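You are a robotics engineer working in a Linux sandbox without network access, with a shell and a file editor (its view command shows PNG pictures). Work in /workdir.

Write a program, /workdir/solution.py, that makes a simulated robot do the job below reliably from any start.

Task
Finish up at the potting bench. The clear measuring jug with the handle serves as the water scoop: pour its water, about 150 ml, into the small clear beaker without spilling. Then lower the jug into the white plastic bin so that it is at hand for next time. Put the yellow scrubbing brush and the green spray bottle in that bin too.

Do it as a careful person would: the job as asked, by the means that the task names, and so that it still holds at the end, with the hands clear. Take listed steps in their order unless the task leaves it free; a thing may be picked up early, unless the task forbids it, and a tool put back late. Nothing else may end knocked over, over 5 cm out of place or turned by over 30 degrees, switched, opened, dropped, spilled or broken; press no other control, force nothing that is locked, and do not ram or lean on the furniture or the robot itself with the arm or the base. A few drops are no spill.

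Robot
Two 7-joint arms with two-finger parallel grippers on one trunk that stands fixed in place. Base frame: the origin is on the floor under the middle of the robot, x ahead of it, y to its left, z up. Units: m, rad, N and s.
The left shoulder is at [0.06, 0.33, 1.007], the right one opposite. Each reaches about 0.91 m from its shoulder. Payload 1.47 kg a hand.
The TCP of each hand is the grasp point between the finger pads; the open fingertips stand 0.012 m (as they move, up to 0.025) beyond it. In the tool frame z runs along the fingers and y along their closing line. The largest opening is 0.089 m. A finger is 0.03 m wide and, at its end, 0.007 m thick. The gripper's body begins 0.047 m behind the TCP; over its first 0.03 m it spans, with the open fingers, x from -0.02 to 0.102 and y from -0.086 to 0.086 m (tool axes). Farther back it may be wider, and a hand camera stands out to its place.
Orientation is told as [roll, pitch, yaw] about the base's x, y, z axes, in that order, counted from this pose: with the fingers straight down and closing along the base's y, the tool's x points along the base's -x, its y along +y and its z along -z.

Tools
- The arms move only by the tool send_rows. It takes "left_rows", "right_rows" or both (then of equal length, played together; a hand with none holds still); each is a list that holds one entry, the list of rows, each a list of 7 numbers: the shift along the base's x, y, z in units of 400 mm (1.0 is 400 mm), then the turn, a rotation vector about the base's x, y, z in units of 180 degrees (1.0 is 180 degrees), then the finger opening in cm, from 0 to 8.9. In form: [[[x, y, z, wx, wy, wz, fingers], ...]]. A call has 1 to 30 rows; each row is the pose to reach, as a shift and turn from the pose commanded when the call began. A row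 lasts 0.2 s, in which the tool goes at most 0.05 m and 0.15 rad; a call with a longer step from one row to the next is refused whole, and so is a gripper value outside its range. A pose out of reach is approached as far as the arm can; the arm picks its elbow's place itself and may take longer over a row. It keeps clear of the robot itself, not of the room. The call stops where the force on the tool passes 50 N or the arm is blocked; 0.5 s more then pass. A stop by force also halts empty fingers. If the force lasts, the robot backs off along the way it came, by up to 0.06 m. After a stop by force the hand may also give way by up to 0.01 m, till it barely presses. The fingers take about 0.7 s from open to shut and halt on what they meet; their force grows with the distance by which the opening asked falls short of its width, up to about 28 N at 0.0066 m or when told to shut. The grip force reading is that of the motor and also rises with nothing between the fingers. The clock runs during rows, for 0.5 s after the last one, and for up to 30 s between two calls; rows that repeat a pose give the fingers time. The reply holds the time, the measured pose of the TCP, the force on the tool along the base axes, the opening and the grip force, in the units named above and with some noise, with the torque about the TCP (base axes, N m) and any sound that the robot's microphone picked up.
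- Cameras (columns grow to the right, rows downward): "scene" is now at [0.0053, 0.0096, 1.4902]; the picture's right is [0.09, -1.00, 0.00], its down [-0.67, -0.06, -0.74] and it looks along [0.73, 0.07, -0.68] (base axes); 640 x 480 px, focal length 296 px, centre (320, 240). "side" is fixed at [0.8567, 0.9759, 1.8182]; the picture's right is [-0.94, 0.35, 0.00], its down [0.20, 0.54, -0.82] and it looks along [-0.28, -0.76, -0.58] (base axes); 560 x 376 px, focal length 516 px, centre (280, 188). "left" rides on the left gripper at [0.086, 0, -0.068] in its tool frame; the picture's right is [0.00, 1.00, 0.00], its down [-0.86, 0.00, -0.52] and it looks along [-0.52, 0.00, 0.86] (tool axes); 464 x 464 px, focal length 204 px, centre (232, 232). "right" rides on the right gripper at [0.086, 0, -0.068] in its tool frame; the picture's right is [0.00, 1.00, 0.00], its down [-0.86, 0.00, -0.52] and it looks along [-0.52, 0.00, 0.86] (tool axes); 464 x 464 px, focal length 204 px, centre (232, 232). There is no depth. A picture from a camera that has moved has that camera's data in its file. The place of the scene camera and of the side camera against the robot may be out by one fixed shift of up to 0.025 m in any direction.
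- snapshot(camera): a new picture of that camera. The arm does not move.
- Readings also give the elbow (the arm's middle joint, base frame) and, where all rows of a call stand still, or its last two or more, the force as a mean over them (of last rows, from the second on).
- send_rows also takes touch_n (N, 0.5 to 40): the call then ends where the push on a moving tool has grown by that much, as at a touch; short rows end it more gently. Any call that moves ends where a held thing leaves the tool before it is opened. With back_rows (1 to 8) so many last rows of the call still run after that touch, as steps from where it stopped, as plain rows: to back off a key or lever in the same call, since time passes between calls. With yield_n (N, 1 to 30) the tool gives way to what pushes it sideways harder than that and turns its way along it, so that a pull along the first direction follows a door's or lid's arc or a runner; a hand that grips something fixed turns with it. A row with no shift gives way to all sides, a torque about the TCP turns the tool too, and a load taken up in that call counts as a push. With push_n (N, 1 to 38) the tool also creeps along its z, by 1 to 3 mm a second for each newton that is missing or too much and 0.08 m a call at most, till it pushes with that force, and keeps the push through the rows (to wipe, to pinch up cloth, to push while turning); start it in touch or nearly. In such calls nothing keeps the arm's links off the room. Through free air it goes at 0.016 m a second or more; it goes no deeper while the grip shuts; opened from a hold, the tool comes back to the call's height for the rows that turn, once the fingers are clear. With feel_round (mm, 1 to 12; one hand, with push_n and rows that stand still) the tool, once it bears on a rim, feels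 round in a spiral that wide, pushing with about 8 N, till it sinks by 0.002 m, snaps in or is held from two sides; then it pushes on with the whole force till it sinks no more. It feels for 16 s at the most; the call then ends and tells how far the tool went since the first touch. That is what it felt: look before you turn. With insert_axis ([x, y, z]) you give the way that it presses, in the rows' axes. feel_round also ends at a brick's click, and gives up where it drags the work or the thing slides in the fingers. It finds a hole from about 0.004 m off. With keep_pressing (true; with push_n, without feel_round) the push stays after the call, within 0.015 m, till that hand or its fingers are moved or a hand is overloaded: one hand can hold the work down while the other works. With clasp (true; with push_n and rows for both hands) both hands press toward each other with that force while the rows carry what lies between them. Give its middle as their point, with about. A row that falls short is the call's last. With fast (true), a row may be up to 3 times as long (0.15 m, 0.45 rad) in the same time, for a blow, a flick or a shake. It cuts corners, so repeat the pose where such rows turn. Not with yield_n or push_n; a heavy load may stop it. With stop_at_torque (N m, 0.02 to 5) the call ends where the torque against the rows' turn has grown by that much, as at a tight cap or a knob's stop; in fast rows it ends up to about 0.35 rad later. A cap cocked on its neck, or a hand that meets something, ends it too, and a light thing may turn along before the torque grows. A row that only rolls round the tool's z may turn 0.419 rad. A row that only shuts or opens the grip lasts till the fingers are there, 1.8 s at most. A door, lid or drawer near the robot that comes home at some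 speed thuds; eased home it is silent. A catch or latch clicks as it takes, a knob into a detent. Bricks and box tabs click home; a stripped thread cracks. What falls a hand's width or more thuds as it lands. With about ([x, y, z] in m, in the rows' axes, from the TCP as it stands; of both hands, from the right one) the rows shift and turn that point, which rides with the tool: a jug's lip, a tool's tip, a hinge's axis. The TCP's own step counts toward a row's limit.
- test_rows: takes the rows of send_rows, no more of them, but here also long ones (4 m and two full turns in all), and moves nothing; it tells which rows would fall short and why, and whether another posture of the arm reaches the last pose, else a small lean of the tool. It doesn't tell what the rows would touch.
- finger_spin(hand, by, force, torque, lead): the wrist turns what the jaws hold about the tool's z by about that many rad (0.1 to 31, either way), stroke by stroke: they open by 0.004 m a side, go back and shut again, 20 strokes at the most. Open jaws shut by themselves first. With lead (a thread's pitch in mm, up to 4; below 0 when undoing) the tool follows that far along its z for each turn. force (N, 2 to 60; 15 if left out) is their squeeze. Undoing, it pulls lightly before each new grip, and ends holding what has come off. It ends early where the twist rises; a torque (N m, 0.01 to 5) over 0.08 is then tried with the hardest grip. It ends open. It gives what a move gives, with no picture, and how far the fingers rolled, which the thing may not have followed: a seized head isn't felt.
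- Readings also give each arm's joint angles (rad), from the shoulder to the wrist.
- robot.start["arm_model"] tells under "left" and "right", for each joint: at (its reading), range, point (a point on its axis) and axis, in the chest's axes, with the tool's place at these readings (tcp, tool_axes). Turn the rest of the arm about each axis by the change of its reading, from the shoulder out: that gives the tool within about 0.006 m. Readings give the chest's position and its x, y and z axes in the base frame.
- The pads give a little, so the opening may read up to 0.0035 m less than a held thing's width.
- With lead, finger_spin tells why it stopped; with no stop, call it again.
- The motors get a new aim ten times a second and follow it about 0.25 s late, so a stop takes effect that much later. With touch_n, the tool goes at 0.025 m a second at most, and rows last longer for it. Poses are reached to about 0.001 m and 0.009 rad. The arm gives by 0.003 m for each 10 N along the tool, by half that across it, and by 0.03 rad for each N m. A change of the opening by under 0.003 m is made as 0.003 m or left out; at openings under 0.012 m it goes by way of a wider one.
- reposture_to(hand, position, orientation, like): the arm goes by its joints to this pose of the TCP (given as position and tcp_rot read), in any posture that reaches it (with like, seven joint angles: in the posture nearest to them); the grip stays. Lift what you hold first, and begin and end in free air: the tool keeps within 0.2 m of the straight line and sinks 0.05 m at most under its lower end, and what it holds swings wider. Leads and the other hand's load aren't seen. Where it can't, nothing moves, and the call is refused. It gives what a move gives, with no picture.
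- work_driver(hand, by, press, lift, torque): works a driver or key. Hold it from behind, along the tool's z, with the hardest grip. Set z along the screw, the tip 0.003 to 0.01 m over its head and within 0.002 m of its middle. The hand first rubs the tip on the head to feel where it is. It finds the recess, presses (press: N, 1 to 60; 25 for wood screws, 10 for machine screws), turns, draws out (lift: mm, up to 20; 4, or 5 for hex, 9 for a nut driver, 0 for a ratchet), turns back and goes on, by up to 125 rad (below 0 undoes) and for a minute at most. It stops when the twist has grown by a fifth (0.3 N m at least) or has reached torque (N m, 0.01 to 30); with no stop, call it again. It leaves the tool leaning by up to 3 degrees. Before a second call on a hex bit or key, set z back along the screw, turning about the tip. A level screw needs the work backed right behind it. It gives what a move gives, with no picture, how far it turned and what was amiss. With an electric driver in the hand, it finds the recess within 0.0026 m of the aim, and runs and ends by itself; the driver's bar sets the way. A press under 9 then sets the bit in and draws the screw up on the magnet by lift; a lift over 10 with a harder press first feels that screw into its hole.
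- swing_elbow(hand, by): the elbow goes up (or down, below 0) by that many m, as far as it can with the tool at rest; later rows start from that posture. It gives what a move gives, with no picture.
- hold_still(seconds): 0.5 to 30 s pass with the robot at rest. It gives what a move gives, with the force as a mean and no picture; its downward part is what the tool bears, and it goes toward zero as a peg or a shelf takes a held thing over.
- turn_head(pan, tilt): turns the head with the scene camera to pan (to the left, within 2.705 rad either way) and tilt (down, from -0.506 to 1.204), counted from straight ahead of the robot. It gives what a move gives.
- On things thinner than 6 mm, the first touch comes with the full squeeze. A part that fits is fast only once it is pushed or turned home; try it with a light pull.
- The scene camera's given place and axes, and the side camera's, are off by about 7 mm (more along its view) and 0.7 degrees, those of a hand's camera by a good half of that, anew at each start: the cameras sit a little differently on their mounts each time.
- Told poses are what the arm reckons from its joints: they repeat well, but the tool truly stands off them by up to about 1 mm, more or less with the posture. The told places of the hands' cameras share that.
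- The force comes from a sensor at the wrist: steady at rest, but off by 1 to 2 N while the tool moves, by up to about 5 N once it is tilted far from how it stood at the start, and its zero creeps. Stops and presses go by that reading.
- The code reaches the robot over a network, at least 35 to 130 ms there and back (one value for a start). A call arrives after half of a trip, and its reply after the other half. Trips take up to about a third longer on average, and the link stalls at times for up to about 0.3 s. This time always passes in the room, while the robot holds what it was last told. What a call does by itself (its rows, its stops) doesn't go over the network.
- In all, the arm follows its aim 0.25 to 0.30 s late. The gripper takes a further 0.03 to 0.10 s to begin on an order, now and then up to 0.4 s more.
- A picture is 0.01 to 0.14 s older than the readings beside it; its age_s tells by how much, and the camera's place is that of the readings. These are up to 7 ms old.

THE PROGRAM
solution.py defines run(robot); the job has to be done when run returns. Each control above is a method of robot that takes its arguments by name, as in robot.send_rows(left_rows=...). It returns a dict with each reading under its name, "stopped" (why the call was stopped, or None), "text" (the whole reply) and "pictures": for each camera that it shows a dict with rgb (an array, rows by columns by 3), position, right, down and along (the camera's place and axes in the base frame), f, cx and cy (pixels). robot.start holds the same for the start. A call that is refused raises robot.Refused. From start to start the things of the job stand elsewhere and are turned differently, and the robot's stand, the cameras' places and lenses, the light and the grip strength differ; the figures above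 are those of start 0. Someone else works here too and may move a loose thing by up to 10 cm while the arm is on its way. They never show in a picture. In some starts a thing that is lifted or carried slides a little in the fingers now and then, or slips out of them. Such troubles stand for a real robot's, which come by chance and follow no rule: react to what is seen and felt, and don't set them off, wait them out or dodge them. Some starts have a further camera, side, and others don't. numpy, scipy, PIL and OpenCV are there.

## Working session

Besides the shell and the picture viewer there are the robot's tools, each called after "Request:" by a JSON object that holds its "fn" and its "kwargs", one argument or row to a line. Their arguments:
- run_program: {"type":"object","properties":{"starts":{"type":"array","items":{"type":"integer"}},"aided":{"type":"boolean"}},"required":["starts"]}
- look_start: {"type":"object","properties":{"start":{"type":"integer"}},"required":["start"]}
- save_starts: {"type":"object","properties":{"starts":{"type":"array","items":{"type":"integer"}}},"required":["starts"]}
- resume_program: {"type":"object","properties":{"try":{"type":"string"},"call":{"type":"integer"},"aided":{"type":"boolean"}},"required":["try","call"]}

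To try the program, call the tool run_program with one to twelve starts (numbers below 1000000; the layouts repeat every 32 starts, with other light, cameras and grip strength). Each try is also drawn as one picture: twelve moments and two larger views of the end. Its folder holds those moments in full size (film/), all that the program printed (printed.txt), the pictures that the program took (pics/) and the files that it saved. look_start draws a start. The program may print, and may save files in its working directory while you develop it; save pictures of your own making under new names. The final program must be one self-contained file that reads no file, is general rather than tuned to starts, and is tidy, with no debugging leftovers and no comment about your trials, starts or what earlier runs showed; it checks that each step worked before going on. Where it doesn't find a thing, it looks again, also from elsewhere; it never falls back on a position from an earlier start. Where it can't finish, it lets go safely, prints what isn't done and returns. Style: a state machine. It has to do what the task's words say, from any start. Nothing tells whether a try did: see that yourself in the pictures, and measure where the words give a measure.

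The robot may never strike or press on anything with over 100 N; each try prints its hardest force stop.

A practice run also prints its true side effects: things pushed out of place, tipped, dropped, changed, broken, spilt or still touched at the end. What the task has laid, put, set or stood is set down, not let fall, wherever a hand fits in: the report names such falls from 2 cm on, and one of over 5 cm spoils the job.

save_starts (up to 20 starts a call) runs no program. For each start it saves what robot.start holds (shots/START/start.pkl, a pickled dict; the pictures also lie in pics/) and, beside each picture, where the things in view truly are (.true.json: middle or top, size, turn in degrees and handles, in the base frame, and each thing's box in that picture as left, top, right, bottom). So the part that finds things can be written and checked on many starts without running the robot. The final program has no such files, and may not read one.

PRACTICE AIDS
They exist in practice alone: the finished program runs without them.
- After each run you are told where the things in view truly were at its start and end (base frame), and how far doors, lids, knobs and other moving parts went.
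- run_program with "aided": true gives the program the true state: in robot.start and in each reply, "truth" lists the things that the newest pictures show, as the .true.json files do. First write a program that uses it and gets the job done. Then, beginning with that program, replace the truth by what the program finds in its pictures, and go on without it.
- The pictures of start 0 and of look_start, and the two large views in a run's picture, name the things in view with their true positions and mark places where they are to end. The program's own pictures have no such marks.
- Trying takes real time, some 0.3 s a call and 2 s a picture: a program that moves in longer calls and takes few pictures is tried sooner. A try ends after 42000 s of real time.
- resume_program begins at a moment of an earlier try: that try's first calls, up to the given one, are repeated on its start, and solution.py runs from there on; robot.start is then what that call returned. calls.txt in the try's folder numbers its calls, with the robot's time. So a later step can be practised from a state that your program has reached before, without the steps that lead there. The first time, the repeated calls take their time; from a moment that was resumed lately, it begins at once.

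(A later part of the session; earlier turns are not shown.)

```bash
cd /workdir; cat src/c_plan.py
```

```text
# ---------------------------------------------------------------- ways to grip

@dataclass
class Grip:
    tool: np.ndarray       # the tool's pose in the thing's frame
    way_out: np.ndarray    # the direction, in the thing's frame, from which the hand comes
    opening: float         # of the fingers, before and after
    width: float           # what they read when shut on it
    cost: float
    catches: bool          # whether the thing, if it slides, comes to rest on the fingers
    high_cost: float       # what comes on top if the thing is to be lifted over the bin's rim with it

    def backed_off(self, distance):
        return shift(*self.way_out * distance) @ self.tool

    def leaving(self, hold):
        """The open hand's way out. To get from under what may rest on it, it first ducks below where it gripped."""
        first = shift(z=-0.008) @ self.tool if self.catches else hold
        return np.array([first, shift(*self.way_out * HOVER) @ first])


def make_grip(tool, opening, width, cost, rise=0.0, catches=False, high_cost=0.0):
    way_out = (0, 0, rise) - tool[:3, 2]
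    return Grip(tool, way_out / length(way_out), opening, width, cost, catches, high_cost)


def jug_grip(around, lean, side, cost):
    """A deep pinch of the wall. It holds far more twist than a pinch of the narrow handle."""
    depth = 0.111 + 0.023 * lean
    at = shift(0.048 + 0.066 * depth, side * 0.0065 * np.sin(lean), depth)
    tool = turn_z(around) @ at @ turn_y(rad(5)) @ turn_z(side * np.pi / 2) @ turn_y(lean) @ FINGERS_DOWN
    return make_grip(tool, 0.044, 0.007, cost, rise=0.7)


def pouring_grips():
    """Beside the handle, leaning toward the spout, so that the hand's camera has the lip in view."""
    return [jug_grip(-side * rad(around), rad(lean), side, 0.01 * abs(around - 75) + 0.02 * abs(lean - 30))
            for side in (-1, 1) for around in (50, 75, 100) for lean in (25, 35, 45)]


def jug_grips():
    return [jug_grip(rad(way * around), rad(lean), side, 0.01 * abs(lean - 25))
            for way in (-1, 1) for around in (45, 80, 115) for side in (-1, 1) for lean in (5, 25, 45)]


def brush_grips():
    """By its handle, or by the edge of its block if it lies on its side."""
    grips = []
    for end, lean, roll in itertools.product((0, np.pi), (-15, 0, 15, 30, 45), (0, -18, 18)):
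        tool = place(-0.006, 0, 0.070, end) @ turn_x(rad(roll)) @ turn_y(rad(lean)) @ FINGERS_DOWN
        grips.append(make_grip(tool, HALF_OPEN, 0.0255, 0.015 * abs(lean - 10) + 0.15 * abs(roll), rise=0.5))
    for side, end, lean in itertools.product((-1, 1), (0, np.pi), (0, 20, 40)):
        edge = shift(-0.005, side * 0.026, 0.017) @ turn_x(-side * rad(95))
        grips.append(make_grip(edge @ turn_z(end) @ turn_y(rad(lean)) @ FINGERS_DOWN, 0.06, 0.036, 2.0))
    return grips


def bottle_grips():
    """By the collar, where the head catches on the fingers if it slides, or by the head. All spare the trigger.

    From well behind, the head's tail points at the palm; from the front, the trigger is close to a finger.
    """
    grips = []
    angles = [(45, 78), *itertools.product((65, 85, 100), (66, 78))]
    for side, (around, lean) in itertools.product((-1, 1), angles):
        height = 0.152 - 0.0006 * (78 - lean)
        tool = place(0, 0, height, side * rad(around)) @ turn_y(rad(lean)) @ FINGERS_DOWN @ shift(z=-0.01)
        cost = {45: 1.8, 65: 0.9, 85: 1.3, 100: 3.0}[around] + 0.05 * (78 - lean)
        grips.append(make_grip(tool, HALF_OPEN if around < 50 else 0.046, 0.032, cost, catches=True))
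    for end, lean in itertools.product((0, np.pi), rad([-15, 0, 20, 40, 55, 70, 82])):
        x, z = -0.018 * np.sin(lean) * bool(end), 0.184 + 0.025 * np.cos(lean) + 0.015 * abs(np.sin(lean))
        tool = place(x, 0, z, end) @ turn_y(lean) @ FINGERS_DOWN
        grips.append(make_grip(tool, HALF_OPEN, 0.024, 3.5, rise=0.3, high_cost=16.0))
    return grips


def raising_grips():
    """For a bottle that lies on its side: by the collar, with the fingertips just clear of the bench."""
    return [make_grip(place(0, 0, 0.157, side * np.pi / 2) @ turn_y(rad(lean)) @ FINGERS_DOWN @ shift(z=-back),
                      0.046, 0.032, 0.05 * abs(90 - lean))
            for side in (-1, 1) for lean, back in ((90, 0.012), (76, 0.015), (103, 0.013))]


# ---------------------------------------------------------------- planning

HOVER, CLOSE_BY = 0.13, 0.06      # how far from its grip the hand stops to look
FARTHEST_BACK = -0.75             # of the shoulder's second joint, in a posture that is reached by the joints
USUAL_COST, REGRIP_COST, LYING_COST = 5.0, 8.0, 14.0      # of stowing a thing, and what comes on top
FAILED_COST = 2.5                 # of a grip, for each time that it has come to nothing
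EASY_REACH = 0.60                 # from a shoulder, for a thing that lies on the bench
LAST_DROP = 0.035                 # how far over its spot a thing is when it starts straight down
# Heights of a carried thing's foot over the bench, each with its cost.
OVER_BENCH = ((0.045, 0.0), (0.125, 2.5))
OVER_RIM = ((0.122, 2.2), (0.142, 0.7), (0.185, 1.1))
# The lip during the pour: the jug's tilt in degrees, how far short of the beaker's middle, how high over its rim.
POUR_PATH = np.array([(20, 0.05, 0.085), (45, 0.028, 0.042), (62, 0.016, 0.019), (78, 0.016, 0.012),
                      (100, 0.012, 0.012)])
POUR_PATH[:, 0] = rad(POUR_PATH[:, 0])


def pouring_pose(beaker, heading, extra, tilt):
    """The jug's pose at a tilt. Its handle points along the heading; the lip is raised by the extra height."""
    back, up = (np.interp(tilt, POUR_PATH[:, 0], POUR_PATH[:, i]) for i in (1, 2))
    over = place(beaker[0, 3], beaker[1, 3], BENCH + BEAKER_HEIGHT + extra, heading)
    return over @ shift(back, 0, up) @ turn_y(-tilt) @ shift(*-JUG_LIP)


def gap_cost(gap):
    return 5 * np.maximum(1 - gap / 0.03, 0) ** 2


def cell_of(poses, size=0.03):
    """A number that is the same for poses close together."""
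    return (np.round(poses[:, :2, 3] / size) @ (1000, 10) + np.round(yaw_of(poses) / rad(60))).astype(int)


class Plans:
    """Alternatives that are played through together: arrays with one entry for each."""

    def __init__(self, **columns):
        self.__dict__.update(columns)

    def __len__(self):
        return len(self.cost)

    def __getitem__(self, index):
        return Plans(**{name: column[index] for name, column in vars(self).items()})

    def branch(self, **options):
        """Each alternative once with each of the options."""
        count = len(next(iter(options.values())))
        out = self[np.repeat(np.arange(len(self)), count)]
        vars(out).update({name: np.asarray(values)[np.tile(np.arange(count), len(self))]
                          for name, values in options.items()})
        return out

    def best(self, count, kinds=None, guess=0.0):
        """The cheapest ones, but spread over the kinds."""
        cost = self.cost + guess
        order = np.argsort(cost)
        if kinds is not None:
            seen = {}
            rank = [next(seen.setdefault(kind, itertools.count())) for kind in kinds[order].tolist()]
            order = order[np.argsort(cost[order] + 0.7 * np.array(rank), kind="stable")]
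        return self[order[:count]]


class Planner:
    """Plays moves through for one arm and one thing, in a world with the other arm at rest.

    A tight planner is content with narrower gaps, tries more grips, and rights a tilted thing only on its way.
    """

    def __init__(self, arm, world, other_arm, name=None, tight=False):
        self.arm, self.world, self.name, self.tight = arm, world, name, tight
        self.margin, self.breadth = (0.002, 4) if tight else (0.006, 1)
        self.around = world.obstacles(without=name) + other_arm + [arm.column()]
        self.room = self.around + [world.bench()] + arm.trunk()
        self.elbow_room = world.obstacles(without=name) + [world.bench()]
        self.target = solids_at(name, world.things[name]) if name in world.things else []

    def hand_gap(self, tools, solids):
        return clearance(carry_points(tools, HAND_BALLS[:, :3]), HAND_BALLS[:, 3], solids)

    def gap(self, joints, standing=False):
        """The arm's least gap to the room, and that of its links to the thing if this is still standing."""
        tool, links = self.arm.balls(joints)
        return np.min([self.hand_gap(tool, self.room),
                       clearance(links, LINK_RADII, self.room + (self.target if standing else [])),
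                       clearance(links[:, -1:], ELBOW_REACH, self.elbow_room)], 0)

    def thing_gap(self, poses):
        return clearance(carry_points(poses, SHAPES[self.name].points), 0.0, self.around)

    def stretch(self, tools):
        """How far the arm must stretch at the least for these poses: 0 at ease, 1 at its full length."""
        wrist = tools[..., :3, 3] - 0.247 * tools[..., :3, 2] - self.arm.shoulder
        along = np.sum(wrist * tools[..., :3, 2], -1)
        across = np.sqrt(np.maximum(np.sum(wrist ** 2, -1) - along ** 2, 0))
        return np.maximum(np.hypot(along, across - 0.076) - 0.55, 0) / 0.095

    def play(self, plans, route, holding=False, standing=False):
        """Follows each route (alternatives, poses, 4, 4) in straight lines; keeps and prices those that work.

        What starts out too close may not get closer still, and a held thing must also get clear as it goes sideways.
        """
        good = self.stretch(route).max(1) < 1
        plans, route = plans[good], route[good]
        if not len(plans):
            return plans
        joints = plans.joints.copy()
        route = np.concatenate([self.arm.forward(joints)[0][:, None], route], 1)
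        least_gap = np.minimum(self.margin, self.gap(joints, standing) - 0.002)
        least_held = self.thing_gap(route[:, 0] @ invert(plans.grip)) - 0.002 if holding else least_gap
        least_room = np.minimum(0.07, self.arm.joint_room(joints) - 0.02)
        gap, room, travel = np.full(len(plans), 1.0), np.full(len(plans), 1.0), np.zeros(len(plans))
        alive = np.ones(len(plans), bool)
        for leg in range(route.shape[1] - 1):
            move, spin = difference(route[:, leg], route[:, leg + 1])
            steps = np.ceil(np.maximum(length(move) / 0.02, length(spin) / 0.12) + 1e-6)
            for step in range(1, int(steps.max()) + 1):
                now = np.flatnonzero(alive & (steps >= step))
                if not len(now):
                    break
                share = (step / steps[now])[:, None]
                target = advance(route[now, leg], share * move[now], share * spin[now])
                change, _ = self.arm.correction(joints[now], target)
                rest, error = self.arm.correction(joints[now] + change, target)
                joints[now] += change + rest
                travel[now] += length(change)
                arm_gap = self.gap(joints[now], standing)
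                held_gap = self.thing_gap(target @ invert(plans.grip[now])) if holding else 1.0
                sideways = length((target - route[now, 0])[:, :2, 3])
                gap[now] = np.minimum(gap[now], np.minimum(arm_gap, held_gap))
                room[now] = np.minimum(room[now], self.arm.joint_room(joints[now]))
                alive[now] = ((error < 0.008) & (np.abs(change).max(1) < 0.45) & (room[now] > least_room[now])
                              & (arm_gap > least_gap[now])
                              & (held_gap > np.minimum(self.margin, least_held[now] + 0.15 * sideways)))
        plans.joints = joints
        plans.cost = plans.cost + 0.15 * travel + gap_cost(gap) + 4 * np.maximum(1 - room / 0.4, 0) ** 2
        return plans[alive]

    def swing_gap(self, start, end):
        """The least gap on the way from postures to postures by the joints."""
        share = np.linspace(0, 1, 25)[1:, None, None]
        joints = (start + share * (end - start)).reshape(-1, 7)
        gap = np.minimum(self.gap(joints, standing=True), self.hand_gap(self.arm.forward(joints)[0], self.target))
        return gap.reshape(24, -1).min(0)

    def raised(self, joints):
        """The same postures with the shoulder drawn back, which lifts the hand."""
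        joints = joints.copy()
        joints[..., 1] = np.clip(FARTHEST_BACK, joints[..., 1] - 0.45, joints[..., 1])
        return joints

    def swings(self, start, ends):
        """For each end posture, the postures to pass on a clear way to it, or None."""
        start = np.tile(start, (len(ends), 1))
        ways = [None] * len(ends)
        for stops in ([], [self.raised(ends)], [self.raised(start), self.raised(ends)]):
            todo = np.flatnonzero([way is None for way in ways])
            if len(todo):
                chain = [posture[todo] for posture in [start, *stops, ends]]
                gap = np.min([self.swing_gap(a, b) for a, b in zip(chain, chain[1:])], 0)
                need = np.minimum(0.04, np.minimum(self.gap(chain[0], standing=True),
                                                   self.gap(chain[-1], standing=True)) - 0.005)
                for k in np.flatnonzero(gap > np.maximum(need, 0.0)):
                    ways[todo[k]] = [posture[k] for posture in chain[1:]]
        return ways

    def takes(self, grips, start, count=40):
        """Ways to come from the start posture and grip the thing where it stands."""
        pose, count = self.world.things[self.name], count * self.breadth
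        tools = np.array([grip.tool for grip in grips])
        index, joints = self.arm.postures(pose @ tools)
        plans = Plans(choice=index, grip=tools[index], joints=joints, gripping=joints.copy(),
                      cost=np.array([grip.cost for grip in grips])[index] + 0.2 * np.abs(joints[:, 2]))
        if len(plans):
            plans = plans[self.gap(joints, standing=True) > self.margin]
        hovers = pose @ np.array([grip.backed_off(HOVER) for grip in grips])
        plans = self.play(plans, hovers[plans.choice, None], standing=True)
        plans = plans[plans.joints[:, 1] > FARTHEST_BACK]
        plans = plans.best(2 * count, plans.choice)
        plans.hover, plans.joints = plans.joints, plans.gripping
        plans = plans[np.array([way is not None for way in self.swings(start, plans.hover)], bool)]
        plans.leaving = np.array([grip.leaving(grip.tool) for grip in grips])[plans.choice]
        return plans.best(count, plans.choice)

    def attitudes(self, start, goal, shares):
        """The thing's tilt on the way, without its yaw and with its lowest point at zero: (count, shares, 4, 4)."""
        first, last = (difference(turn_z(yaw_of(pose)), pose)[1][:, None] @ turn_z(yaw_of(pose))[:, :3, :3]
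                       * (has_fallen(pose) | self.tight)[:, None, None] for pose in (start, goal))
        tilted = turn(first + shares[:, None] * (last - first))
        return shift(z=-SHAPES[self.name].lowest(tilted)) @ tilted

    def carries(self, plans, heights, shorts, count):
        """Adds the carry to each alternative's goal: up, over while turning either way round, and down.

        The high part may end short of the goal, which saves reach. The most promising are played through.
        """
        if not len(plans):
            return plans
        shares = np.linspace(0, 1, 4)
        plans.start = self.arm.forward(plans.joints)[0] @ invert(plans.grip)
        plans.tilted_grips = self.attitudes(plans.start, plans.goal, shares) @ plans.grip[:, None]
        level, short, long_way = combinations(range(len(heights)), shorts, (0, 1))
        height, height_cost = np.array(heights)[level.astype(int)].T
        plans = plans.branch(height=height, height_cost=height_cost, short=short, long_way=long_way > 0)
        swing = wrap(yaw_of(plans.goal) - yaw_of(plans.start))
        plans.swing = np.where(plans.long_way, swing - np.copysign(2 * np.pi, swing), swing)
        plans = plans[np.abs(plans.swing) < 4.5]
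        first, last = (plans.start @ plans.grip)[:, None, :2, 3], (plans.goal @ plans.grip)[:, None, :2, 3]
        outward = last - self.arm.shoulder[:2]
        last = last - plans.short[:, None, None] * outward / length(outward)[..., None]
        yaws = yaw_of(plans.start)[:, None] + shares * plans.swing[:, None]
        over = place(0, 0, BENCH + plans.height[:, None], yaws) @ plans.tilted_grips
        over[..., :2, 3] = first + shares[:, None] * (last - first)
        down = np.stack([shift(z=plans.last_drop) @ plans.goal, plans.goal], 1) @ plans.grip[:, None]
        plans.route = np.concatenate([over, down], 1)
        over_edge = self.world.front + 0.04 - (plans.route @ invert(plans.grip)[:, None])[..., 0, 3].min(1)
        plans.cost = plans.cost + plans.height_cost + 8 * plans.short + 30 * np.maximum(over_edge, 0)
        stretch = self.stretch(plans.route).max(1)
        guess = (0.4 * np.abs(plans.swing) + 3 * stretch ** 2)[stretch < 1]
        plans = plans[stretch < 1]
        plans = plans.best(count, plans.kind * 10 + np.round(50 * plans.height), guess)
        return self.play(plans, plans.route, holding=True)

    def hand_fits(self, plans, poses):
        """The alternatives in which hand, wrist and thing are clear and in reach with the thing at these poses."""
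        tools = poses @ plans.grip
        balls = np.vstack([HAND_BALLS, WRIST_BALLS])
        good = self.stretch(tools) < 1
        if good.any():
            good[good] = clearance(carry_points(tools[good], balls[:, :3]), balls[:, 3], self.room) > self.margin
        return good

    def pours(self, plans, count=8):
        """Adds the carry to the beaker and the pour, which ends where it began."""
        beaker = self.world.things["beaker"]
        heading, extra = combinations(rad(np.arange(0, 360, 15)), (0.0, 0.012))
        free = np.all([self.thing_gap(pouring_pose(beaker, heading, extra, tilt)) > 0.006
                       for tilt in POUR_PATH[:, 0]], 0)
        if not (free.any() and len(plans)):
            return plans[:0]
        plans = plans.branch(heading=heading[free], extra=extra[free], last_drop=np.zeros(free.sum()))
        plans.cost = plans.cost + 200 * plans.extra
        for tilt in POUR_PATH[::-1, 0]:
            plans.goal = pouring_pose(beaker, plans.heading, plans.extra, tilt)
            plans = plans[self.hand_fits(plans, plans.goal)]
        plans.kind = plans.choice * 100 + np.round(plans.heading / rad(30))
        plans = self.carries(plans, OVER_BENCH, (0.0,), 1200)
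        if not len(plans):
            return plans
        plans.at_beaker = plans.joints
        route = [pouring_pose(beaker, plans.heading, plans.extra, tilt) @ plans.grip for tilt in POUR_PATH[:, 0]]
        plans = self.play(plans, np.stack(route, 1), holding=True)
        plans.joints = plans.at_beaker
        return self.priced_to_the_bin(plans.best(count, plans.choice))

    def priced_to_the_bin(self, pours):
        """The pours, best first, with the cost of stowing the jug afterwards: at once, or after a new grip."""
        pours.number = np.arange(len(pours))
        stows, costs = self.stows(pours), pours.cost + REGRIP_COST
        if len(stows):
            np.minimum.at(costs, stows.number, stows.cost)
        pours.cost = costs
        return pours.best(len(pours))

    def sets_down(self, plans, spots, costs, heights, shorts):
        """Adds the carry to one of the spots (poses of the thing), and the way out of the open hand."""
        if not (len(plans) and len(spots)):
            return plans[:0]
        plans = plans.branch(goal=spots, spot_cost=costs, kind=cell_of(spots),
                             last_drop=np.full(len(spots), LAST_DROP))
        plans.cost = plans.cost + plans.spot_cost
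        plans = plans[self.hand_fits(plans, plans.goal)]
        plans = self.carries(plans.best(6000, plans.kind), heights, shorts, 1500)
        if not len(plans):
            return plans
        plans = self.play(plans, plans.goal[:, None] @ plans.leaving)
        return plans.best(200, plans.kind)

    def stows(self, plans):
        """Adds the carry to a free spot in the bin. Only what has fallen over may be laid there."""
        x, y, yaw = combinations(np.linspace(-0.11, 0.11, 15), np.linspace(-0.14, 0.14, 19), np.arange(12) * rad(30))
        spots = self.world.things["bin"] @ place(x, y, BIN_FLOOR, yaw)
        if has_fallen(self.world.things[self.name]):
            spots = np.vstack([spots] + [spots @ attitude for attitude in SHAPES[self.name].lying()])
        spots = spots[self.world.within_walls(self.name, spots)]
        spots = spots[self.thing_gap(spots) > self.margin + 0.006] if len(spots) else spots
        return self.sets_down(plans, spots, LYING_COST * has_fallen(spots), OVER_RIM, (0.0, 0.05))

    def stands_up(self, plans):
        """Adds the move that raises a lying thing to a stand, while its foot bears on the bench and may slide."""
        pose, shares = self.world.things[self.name], np.linspace(0, 1, 9)[1:]
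        x, y, swing = combinations((-0.24, -0.16, -0.08, 0, 0.08), np.linspace(-0.16, 0.16, 5),
                                   rad(np.arange(-150, 151, 30)))[..., None]
        paths = place(pose[0, 3] + shares * x, pose[1, 3] + shares * y, BENCH + BIN_FLOOR,
                      yaw_of(pose) + shares * swing) @ self.attitudes(pose[None], np.eye(4)[None], shares)
        effort = (8 * np.hypot(x, y) + 0.5 * np.abs(swing))[:, 0] + 25 * self.near_edge(paths[:, -1, :2, 3])
        plans = plans.branch(path=paths, goal=paths[:, -1], effort=effort)
        plans.cost, plans.route = plans.cost + plans.effort, plans.path @ plans.grip[:, None]
        plans = self.play(plans, plans.route, holding=True)
        return self.play(plans, plans.goal[:, None] @ plans.leaving) if len(plans) else plans

    def near_edge(self, spots):
        """By how much these spots (x, y) are too near the bench's edge for a thing that may topple."""
        return np.maximum(0.2 - np.min(spots - (self.world.front, self.world.right_end), 1), 0)

    def low_moves(self, plans):
        """Adds a straight carry close over the bench, to where a fall from higher up would do little harm."""
        tool = self.arm.forward(plans.joints)[0][0]
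        thing = tool @ invert(plans.grip[0])
        x, y = combinations(*[np.linspace(-0.24, 0.24, 17)] * 2)
        moves = shift(x, y, BENCH + OVER_BENCH[0][0] - SHAPES[self.name].lowest(thing))
        middles = carry_points(moves @ thing, SHAPES[self.name].middle)[:, 0, :2]
        on_beaker = 0.2 - length(middles - self.world.things.get("beaker", np.eye(4))[:2, 3])
        out_of_reach = length(np.abs(middles) - np.abs(self.arm.shoulder[:2])) - EASY_REACH
        plans = plans.branch(via=moves @ tool)
        harm = self.near_edge(middles) + np.maximum(on_beaker, 0) + np.maximum(out_of_reach, 0)
        plans.cost = plans.cost + 25 * harm + 4 * np.hypot(x, y)
        return self.play(plans, plans.via[:, None], holding=True).best(6)

    def shifts(self, plans, handy):
        """Adds the carry to a free spot on the bench, if possible near the handy place."""
        x, y, yaw = combinations(self.world.front + np.arange(0.08, 0.45, 0.04), np.arange(-0.44, 0.5, 0.04),
                                 rad(np.arange(0, 360, 30)))
        spots = place(x, y, BENCH, yaw)
        points = carry_points(spots, SHAPES[self.name].points)
        gap = self.thing_gap(spots)
        on_bench = points[..., 0].min(1) > self.world.front + 0.01
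        free = on_bench & (gap > 0.025) & ~self.world.within_walls(self.name, spots)
        costs = 12 * length(spots[:, :2, 3] - handy) + 30 * (0.06 - gap)
        return self.sets_down(plans, spots[free], costs[free], OVER_BENCH, (0.0,))
```

View /workdir/v/b.png

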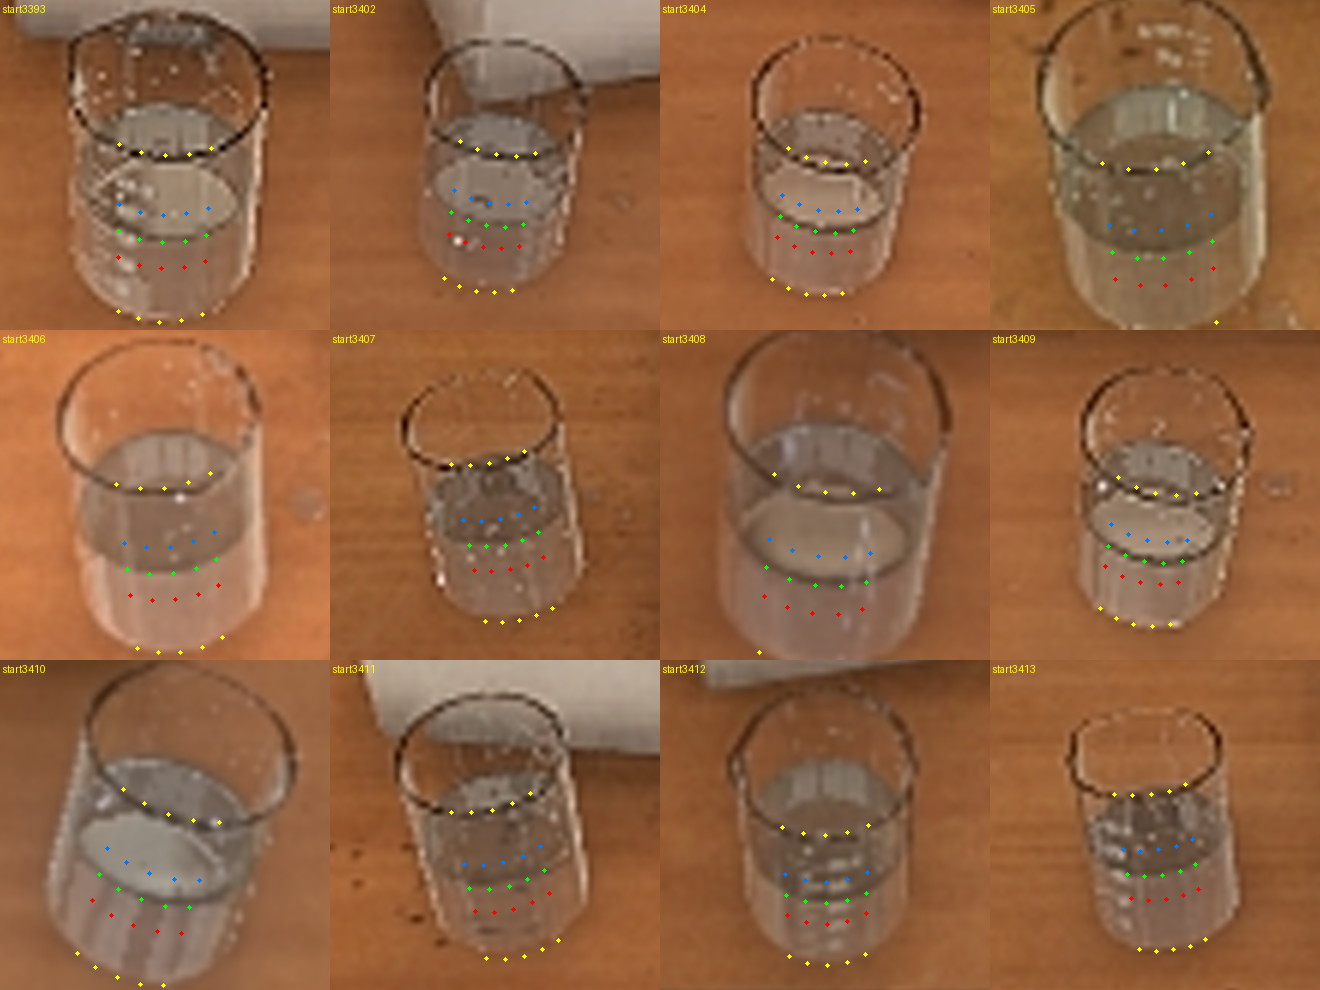

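```bash
cd /workdir; sed -n 1,330p src/f_job.py
```

```text
# ---------------------------------------------------------------- the job

STOW_ORDER = ("jug", "brush", "bottle")
MOST_STEPS, MOST_ERRANDS, MOST_SETBACKS = 240, 10, 3      # in all, for one thing, and in one errand
PARKED = (0.30, 0.58, 1.28, -0.55, 0.9)
LOOKOUTS = [(0.33, 0.30, 1.29, -0.25, 0.85), (0.50, 0.22, 1.27, -0.2, 0.8), (0.45, 0.48, 1.26, -0.7, 0.85),
            (0.35, 0.48, 1.29, 0.2, 0.6)]
HANDY = {"jug": (0.48, 0.13), "brush": (0.48, 0.13), "bottle": (0.62, 0.2)}      # where to set down for a new grip
# The pour: the tilts to pass in degrees, and the turn of one row in rad. The water runs in the last step only.
POUR_STEPS = [((30, 45), 0.05), ((52, 58), 0.025), ((62, 78, 88, 100), 0.03)]
LEAST_WATER, LEAST_WEIGHT = 0.6, 0.5      # N
LONGEST_SLIDE = 0.011                     # in the fingers; after more, the grip is no longer trusted
UP = np.array([0.0, 0.0, 1.0])


def other(hand):
    return HANDS[hand == "left"]


def must_stand_up(name, world):
    """The bottle is too heavy to be carried level by its collar, and too wide to be held by its body."""
    return name == "bottle" and has_fallen(world.things[name])


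@dataclass
class Pour:
    beaker: np.ndarray     # the pose that the lip is aimed at
    heading: float
    extra: float
    load: float            # on the hand, before the jug is tipped


@dataclass
class Errand:
    """What one hand is doing with one thing."""
    name: str
    hand: str
    grip: Grip
    hover: np.ndarray             # the posture from which it comes
    spot: np.ndarray = None       # where on the bench to set it down, if it is only taken for a better grip
    hold: np.ndarray = None       # the tool's pose in the thing's frame, while it is held
    seen: np.ndarray = None       # the same, as the hand's camera sees it
    pour: Pour = None             # while it is over the beaker
    goal: np.ndarray = None       # the thing's pose where it is being set down
    over: np.ndarray = None       # the tool's pose high over that, once it has started down
    setbacks: int = 0             # troubles since it was gripped; after a few, it is set down for a new grip

    @property
    def label(self):
        return SHAPES[self.name].label

    @property
    def has_slid(self):
        return length((self.hold - self.grip.tool)[:3, 3]) > LONGEST_SLIDE


class Job:
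    """The state machine. Each state is a method that does one step, checks it, and returns the next state.

    begin > survey > choose > approach > take > (bring_to_beaker > pour > tip_back >)
        draw_in > bring > set_down > check_place > survey ...
    What has slid in the fingers goes by put_back to set_down, and a fallen bottle by stand_up.
    A state that raises Trouble is followed by recover.
    """

    def __init__(self, robot):
        self.body = Body(robot)
        self.eyes = Eyes(self.body)
        self.parked = {hand: arm.posture_at(*PARKED) for hand, arm in self.body.arms.items()}
        self.lookout = {hand: arm.posture_at(*LOOKOUTS[0]) for hand, arm in self.body.arms.items()}
        self.grips = {"pour": pouring_grips(), "jug": jug_grips(), "brush": brush_grips(), "bottle": bottle_grips(),
                      "raise": raising_grips()}
        self.errands_begun = dict.fromkeys(STOW_ORDER, 0)
        self.world = None
        self.errand = None
        self.tight = False        # whether the errand makes do with narrow gaps
        self.blocked_spots = []
        self.times_emptied, self.water_out = 0, 0.0
        self.stowed = set()
        self.given_up = {}        # the reason for each thing, or for "water"

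    def run(self):
        state = self.begin
        for _ in range(MOST_STEPS):
            try:
                state = state()
            except Trouble as trouble:
                print(f"Trouble in {state.__name__}: {trouble}.")
                state = self.recover
            if state is None:
                break
        self.let_go()
        self.report()

    # ---- what is left to do

    @property
    def poured(self):
        return self.times_emptied > 0 and self.water_out > LEAST_WATER

    def must_pour(self, name):
        return name == "jug" and not self.poured and "water" not in self.given_up

    def left_to_stow(self):
        return [name for name in STOW_ORDER if name not in self.stowed and name not in self.given_up]

    def report(self):
        undone = [] if self.poured else [("water", "the water is not poured into the beaker")]
        undone += [(name, f"the {SHAPES[name].label} is not in the bin") for name in STOW_ORDER
                   if name not in self.stowed]
        for key, text in undone:
            print(f"Not done: {text} ({self.given_up.get(key, 'the job was broken off')}).")
        if not undone:
            print("Done: the water is in the beaker; the jug, the brush and the spray bottle are in the bin.")

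    # ---- seeing

    def note(self, name, pose):
        """Enters a thing's pose in the map. What is in the bin goes along when the bin is moved."""
        if name == "bin" and name in self.world.things:
            before = self.world.things[name]
            pose = pose @ turn_z(np.pi * (np.cos(yaw_of(pose) - yaw_of(before)) < 0))
            if has_moved(before, pose, 0.012, rad(4)):
                for inside in self.stowed:
                    self.world = self.world.moved(inside, pose @ invert(before) @ self.world.things[inside])
        self.world = self.world.moved(name, pose)

    def find(self, name, views):
        """Finds a thing: near its last place, or else anywhere. Returns whether it shows."""
        finder, handled = Finder(name, views, self.world), self.errands_begun.get(name, 0) > 0
        pose = finder.around(self.world.things[name]) if name in self.world.things else None
        if pose is None or handled:
            pose = finder.anywhere(may_lie=handled, unless=pose)
        if pose is not None:
            self.note(name, pose)
        return pose is not None

    def look_for(self, names):
        """Looks from one lookout after the other until these things have shown. Returns those that have not."""
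        for lookout in LOOKOUTS:
            self.go_to_lookout(lookout)
            views = self.eyes.look()
            self.world = self.world or self.eyes.get_bearings(views)
            names = [name for name in names if not self.find(name, views)]
            if not names:
                break
        if self.poured:
            self.follow_up("beaker", views)
        return names

    def follow_up(self, name, views):
        """Measures a thing near its last place. Returns whether it shows there."""
        pose = Finder(name, views, self.world).around(self.world.things[name])
        if pose is not None:
            self.note(name, pose)
        return pose is not None

    def confirm(self, name, views, planned, distance, angle):
        """Measures a thing anew, and checks that the plan made for it still holds."""
        if not self.follow_up(name, views):
            raise Trouble(f"the {SHAPES[name].label} does not show where it was")
        if has_moved(planned, self.world.things[name], distance, angle):
            raise Trouble(f"the {SHAPES[name].label} has been moved")

    def holds_something(self):
        return self.errand is not None and self.errand.hold is not None and self.body.width(self.errand.hand) > 0.002

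    def check_hold(self):
        """Checks that the thing is still in the fingers, and measures how it sits there. Returns the hand's view."""
        errand, tool = self.errand, self.body.tool(self.errand.hand)
        if not self.holds_something():
            raise Trouble(f"the {errand.label} is no longer in the fingers")
        views = self.eyes.look(errand.hand)
        finder = Finder(errand.name, views, self.world)
        if errand.seen is None:
            errand.seen = finder.as_seen(tool, errand.hold)
        else:
            back = invert(finder.slide(tool, errand.seen, errand.grip.catches))
            errand.hold, errand.seen = errand.hold @ back, errand.seen @ back
        self.note(errand.name, tool @ invert(errand.hold))
        return views

    def look_all_round(self):
        """Checks the hold, and returns the views of all cameras."""
        return self.check_hold() + self.eyes.look(other(self.errand.hand), "scene")

    # ---- planning

    def planner(self, hand, name=None, world=None, other_joints=None, tight=False):
        rest = self.parked[other(hand)] if other_joints is None else other_joints
        arms = self.body.arms
        return Planner(arms[hand], world or self.world, arms[other(hand)].solids(rest), name, tight or self.tight)

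    def held_plans(self):
        errand = self.errand
        return Plans(cost=np.zeros(1), choice=np.zeros(1, int), joints=self.body.joints(errand.hand)[None],
                     grip=errand.hold[None], leaving=errand.grip.leaving(errand.hold)[None])

    def is_clear(self, route):
        """Whether the hand can take what it holds along the route, if only with narrow gaps."""
        planner = self.planner(self.errand.hand, self.errand.name, tight=True)
        return len(planner.play(self.held_plans(), route[None], holding=True)) > 0

    def ways_on(self, name, hand, world):
        """The grips, and the ways in which this hand can do all that is next for the thing."""
        planner = self.planner(hand, name, world)
        if self.must_pour(name):
            return self.grips["pour"], planner.pours(planner.takes(self.grips["pour"], self.lookout[hand]))
        if must_stand_up(name, world):
            return self.grips["raise"], planner.stands_up(planner.takes(self.grips["raise"], self.lookout[hand], 8))
        grips = self.grips[name]
        takes = planner.takes(grips, self.lookout[hand], 8)
        takes.cost = takes.cost + np.array([grip.high_cost for grip in grips])[takes.choice]
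        return grips, planner.stows(takes)

    def sparing(self, name, ways, world, count=12):
        """The cost and the way to stow a thing that is the cheapest together with stowing the later ones."""
        later = self.left_to_stow()[self.left_to_stow().index(name) + 1:]
        for spot in self.blocked_spots:
            ways.cost = ways.cost + 15 * (length((ways.goal - spot)[:, :2, 3]) < 0.03)
        ways, best = ways.best(count, cell_of(ways.goal, 0.04)), (np.inf, None)
        for k, cost in enumerate(ways.cost):
            if cost + USUAL_COST * len(later) < best[0]:
                cost += self.cost_to_stow(later[0], world.moved(name, ways.goal[k])) if later else 0
                best = min(best, (cost, ways[k:k + 1]), key=lambda option: option[0])
        return best

    def cost_to_stow(self, name, world):
        """Of this thing, with the hand on its side, and of those after it."""
        hand = HANDS[int(world.things[name][1, 3] < 0)]
        planner = self.planner(hand, name, world)
        takes = planner.takes(self.grips[name], self.lookout[hand], 8)
        ways = planner.stows(takes)
        if len(ways):
            return self.sparing(name, ways, world, 3)[0]
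        return 30.0 if len(takes) else 60.0

    def way_to_regrip(self, name, plans_of):
        """The cost, the hand and the way to set the thing down on the bench so that a hand can go on with it."""
        options = []
        for hand, taker in itertools.product(plans_of, HANDS):
            handy = np.multiply(HANDY[name], (1, self.body.arms[taker].outward))
            ways = self.planner(hand, name).shifts(plans_of[hand], handy)
            if len(ways):
                ways = ways.best(8, np.round(yaw_of(ways.goal) / rad(60)))
                options += [(ways.cost[k] + 0.5 * k, hand, taker, ways[k:k + 1]) for k in range(len(ways))]
        best = (np.inf, None, None)
        for cost, hand, taker, way in sorted(options, key=lambda option: option[0]):
            if cost + 4 > best[0]:
                break
            onward = self.ways_on(name, taker, self.world.moved(name, way.goal[0]))[1]
            if len(onward) and cost + onward.cost.min() < best[0]:
                best = (cost + onward.cost.min(), hand, way)
        return best

    def errands_for(self, name):
        """The (cost, errand) of each hand that can deal with the thing, and of a detour if those are poor."""
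        options = []
        for hand in HANDS:
            grips, ways = self.ways_on(name, hand, self.world)
            if len(ways):
                cost = ways.cost.min()
                way = (ways if self.must_pour(name) else self.sparing(name, ways, self.world)[1])[0]
                options.append((cost, Errand(name, hand, grips[way.choice], way.hover)))
        if all(cost > REGRIP_COST + 6 for cost, _ in options):
            grips = self.grips[name]
            takes = {hand: self.planner(hand, name).takes(grips, self.lookout[hand], 10) for hand in HANDS}
            cost, hand, way = self.way_to_regrip(name, takes)
            if way is not None:
                way = way[0]
                options.append((cost + 4, Errand(name, hand, grips[way.choice], way.hover, way.goal)))
        return options

    # ---- moving

    def draw_back(self, hand, direction, may_rise=True):
        """Takes an empty hand away: in this direction, or else straight up or back, as far as there is room."""
        tool = self.body.tool(hand)
        steps = [far * way for far in (HOVER, CLOSE_BY) for way in (direction, *[UP] * may_rise, -tool[:3, 2])]
        targets = shift(*np.transpose(steps)) @ tool
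        plans = Plans(cost=np.zeros(1), joints=self.body.joints(hand)[None]).branch(target=targets)
        plans = self.planner(hand, self.errand and self.errand.name).play(plans, targets[:, None])
        self.body.follow(hand, [plans.target[0] if len(plans) else shift(*0.04 * direction) @ tool], pace=0.015)

    def duck_out(self):
        """Gets the fingers from under the bottle's head, which hooks onto one that opens close below it.

        They are loosened, lowered, opened and drawn back a little. If the bottle has come along, they shed it.
        """
        errand, body, hand = self.errand, self.body, self.errand.hand
        below, back = errand.goal @ errand.grip.leaving(errand.hold)[0], errand.goal[:3, :3] @ errand.grip.way_out
        body.set_fingers(hand, body.width(hand) + 0.006)
        errand.hold = None
        with suppress(Trouble):
            body.follow(hand, [below], pace=0.003, twist=0.03, touch_n=9)
        body.set_fingers(hand, errand.grip.opening)
        with suppress(Trouble):
            body.follow(hand, [shift(*0.05 * back) @ body.tool(hand)], pace=0.005, touch_n=4)
        shows = self.follow_up(errand.name, self.eyes.look(hand))
        if shows and (body.tool(hand) - self.world.things[errand.name] @ errand.grip.tool)[:3, 3] @ back < 0.012:
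            print(f"The {errand.label} has hooked onto a finger.")
            body.set_fingers(hand, WIDE_OPEN)
            with suppress(Trouble):
                body.follow(hand, [shift(z=-0.008) @ body.tool(hand)], pace=0.003, touch_n=9)

    def open_and_leave(self):
        errand, body = self.errand, self.body
        if errand.grip.catches and self.holds_something():
            self.duck_out()
        elif body.set_fingers(errand.hand, errand.grip.opening) > errand.grip.opening + 0.004:
            body.set_fingers(errand.hand, WIDE_OPEN)
        errand.hold = None
        thing = body.tool(errand.hand) @ invert(errand.grip.tool)
        self.draw_back(errand.hand, thing[:3, :3] @ errand.grip.way_out, may_rise=not errand.grip.catches)

    def swing_to(self, hand, joints):
        """Takes an empty hand to a posture, by a clear way."""
        for _ in range(3):
            now = self.body.joints(hand)
            if np.abs(now - joints).max() < 0.15:
                return
            if self.world is None:
                way = [joints]
            else:
                way = self.planner(hand, other_joints=self.body.joints(other(hand))).swings(now, joints[None])[0]
            if way is not None:
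                for posture in way:
                    self.body.swing(hand, posture)
                return
            self.draw_back(hand, UP)
```

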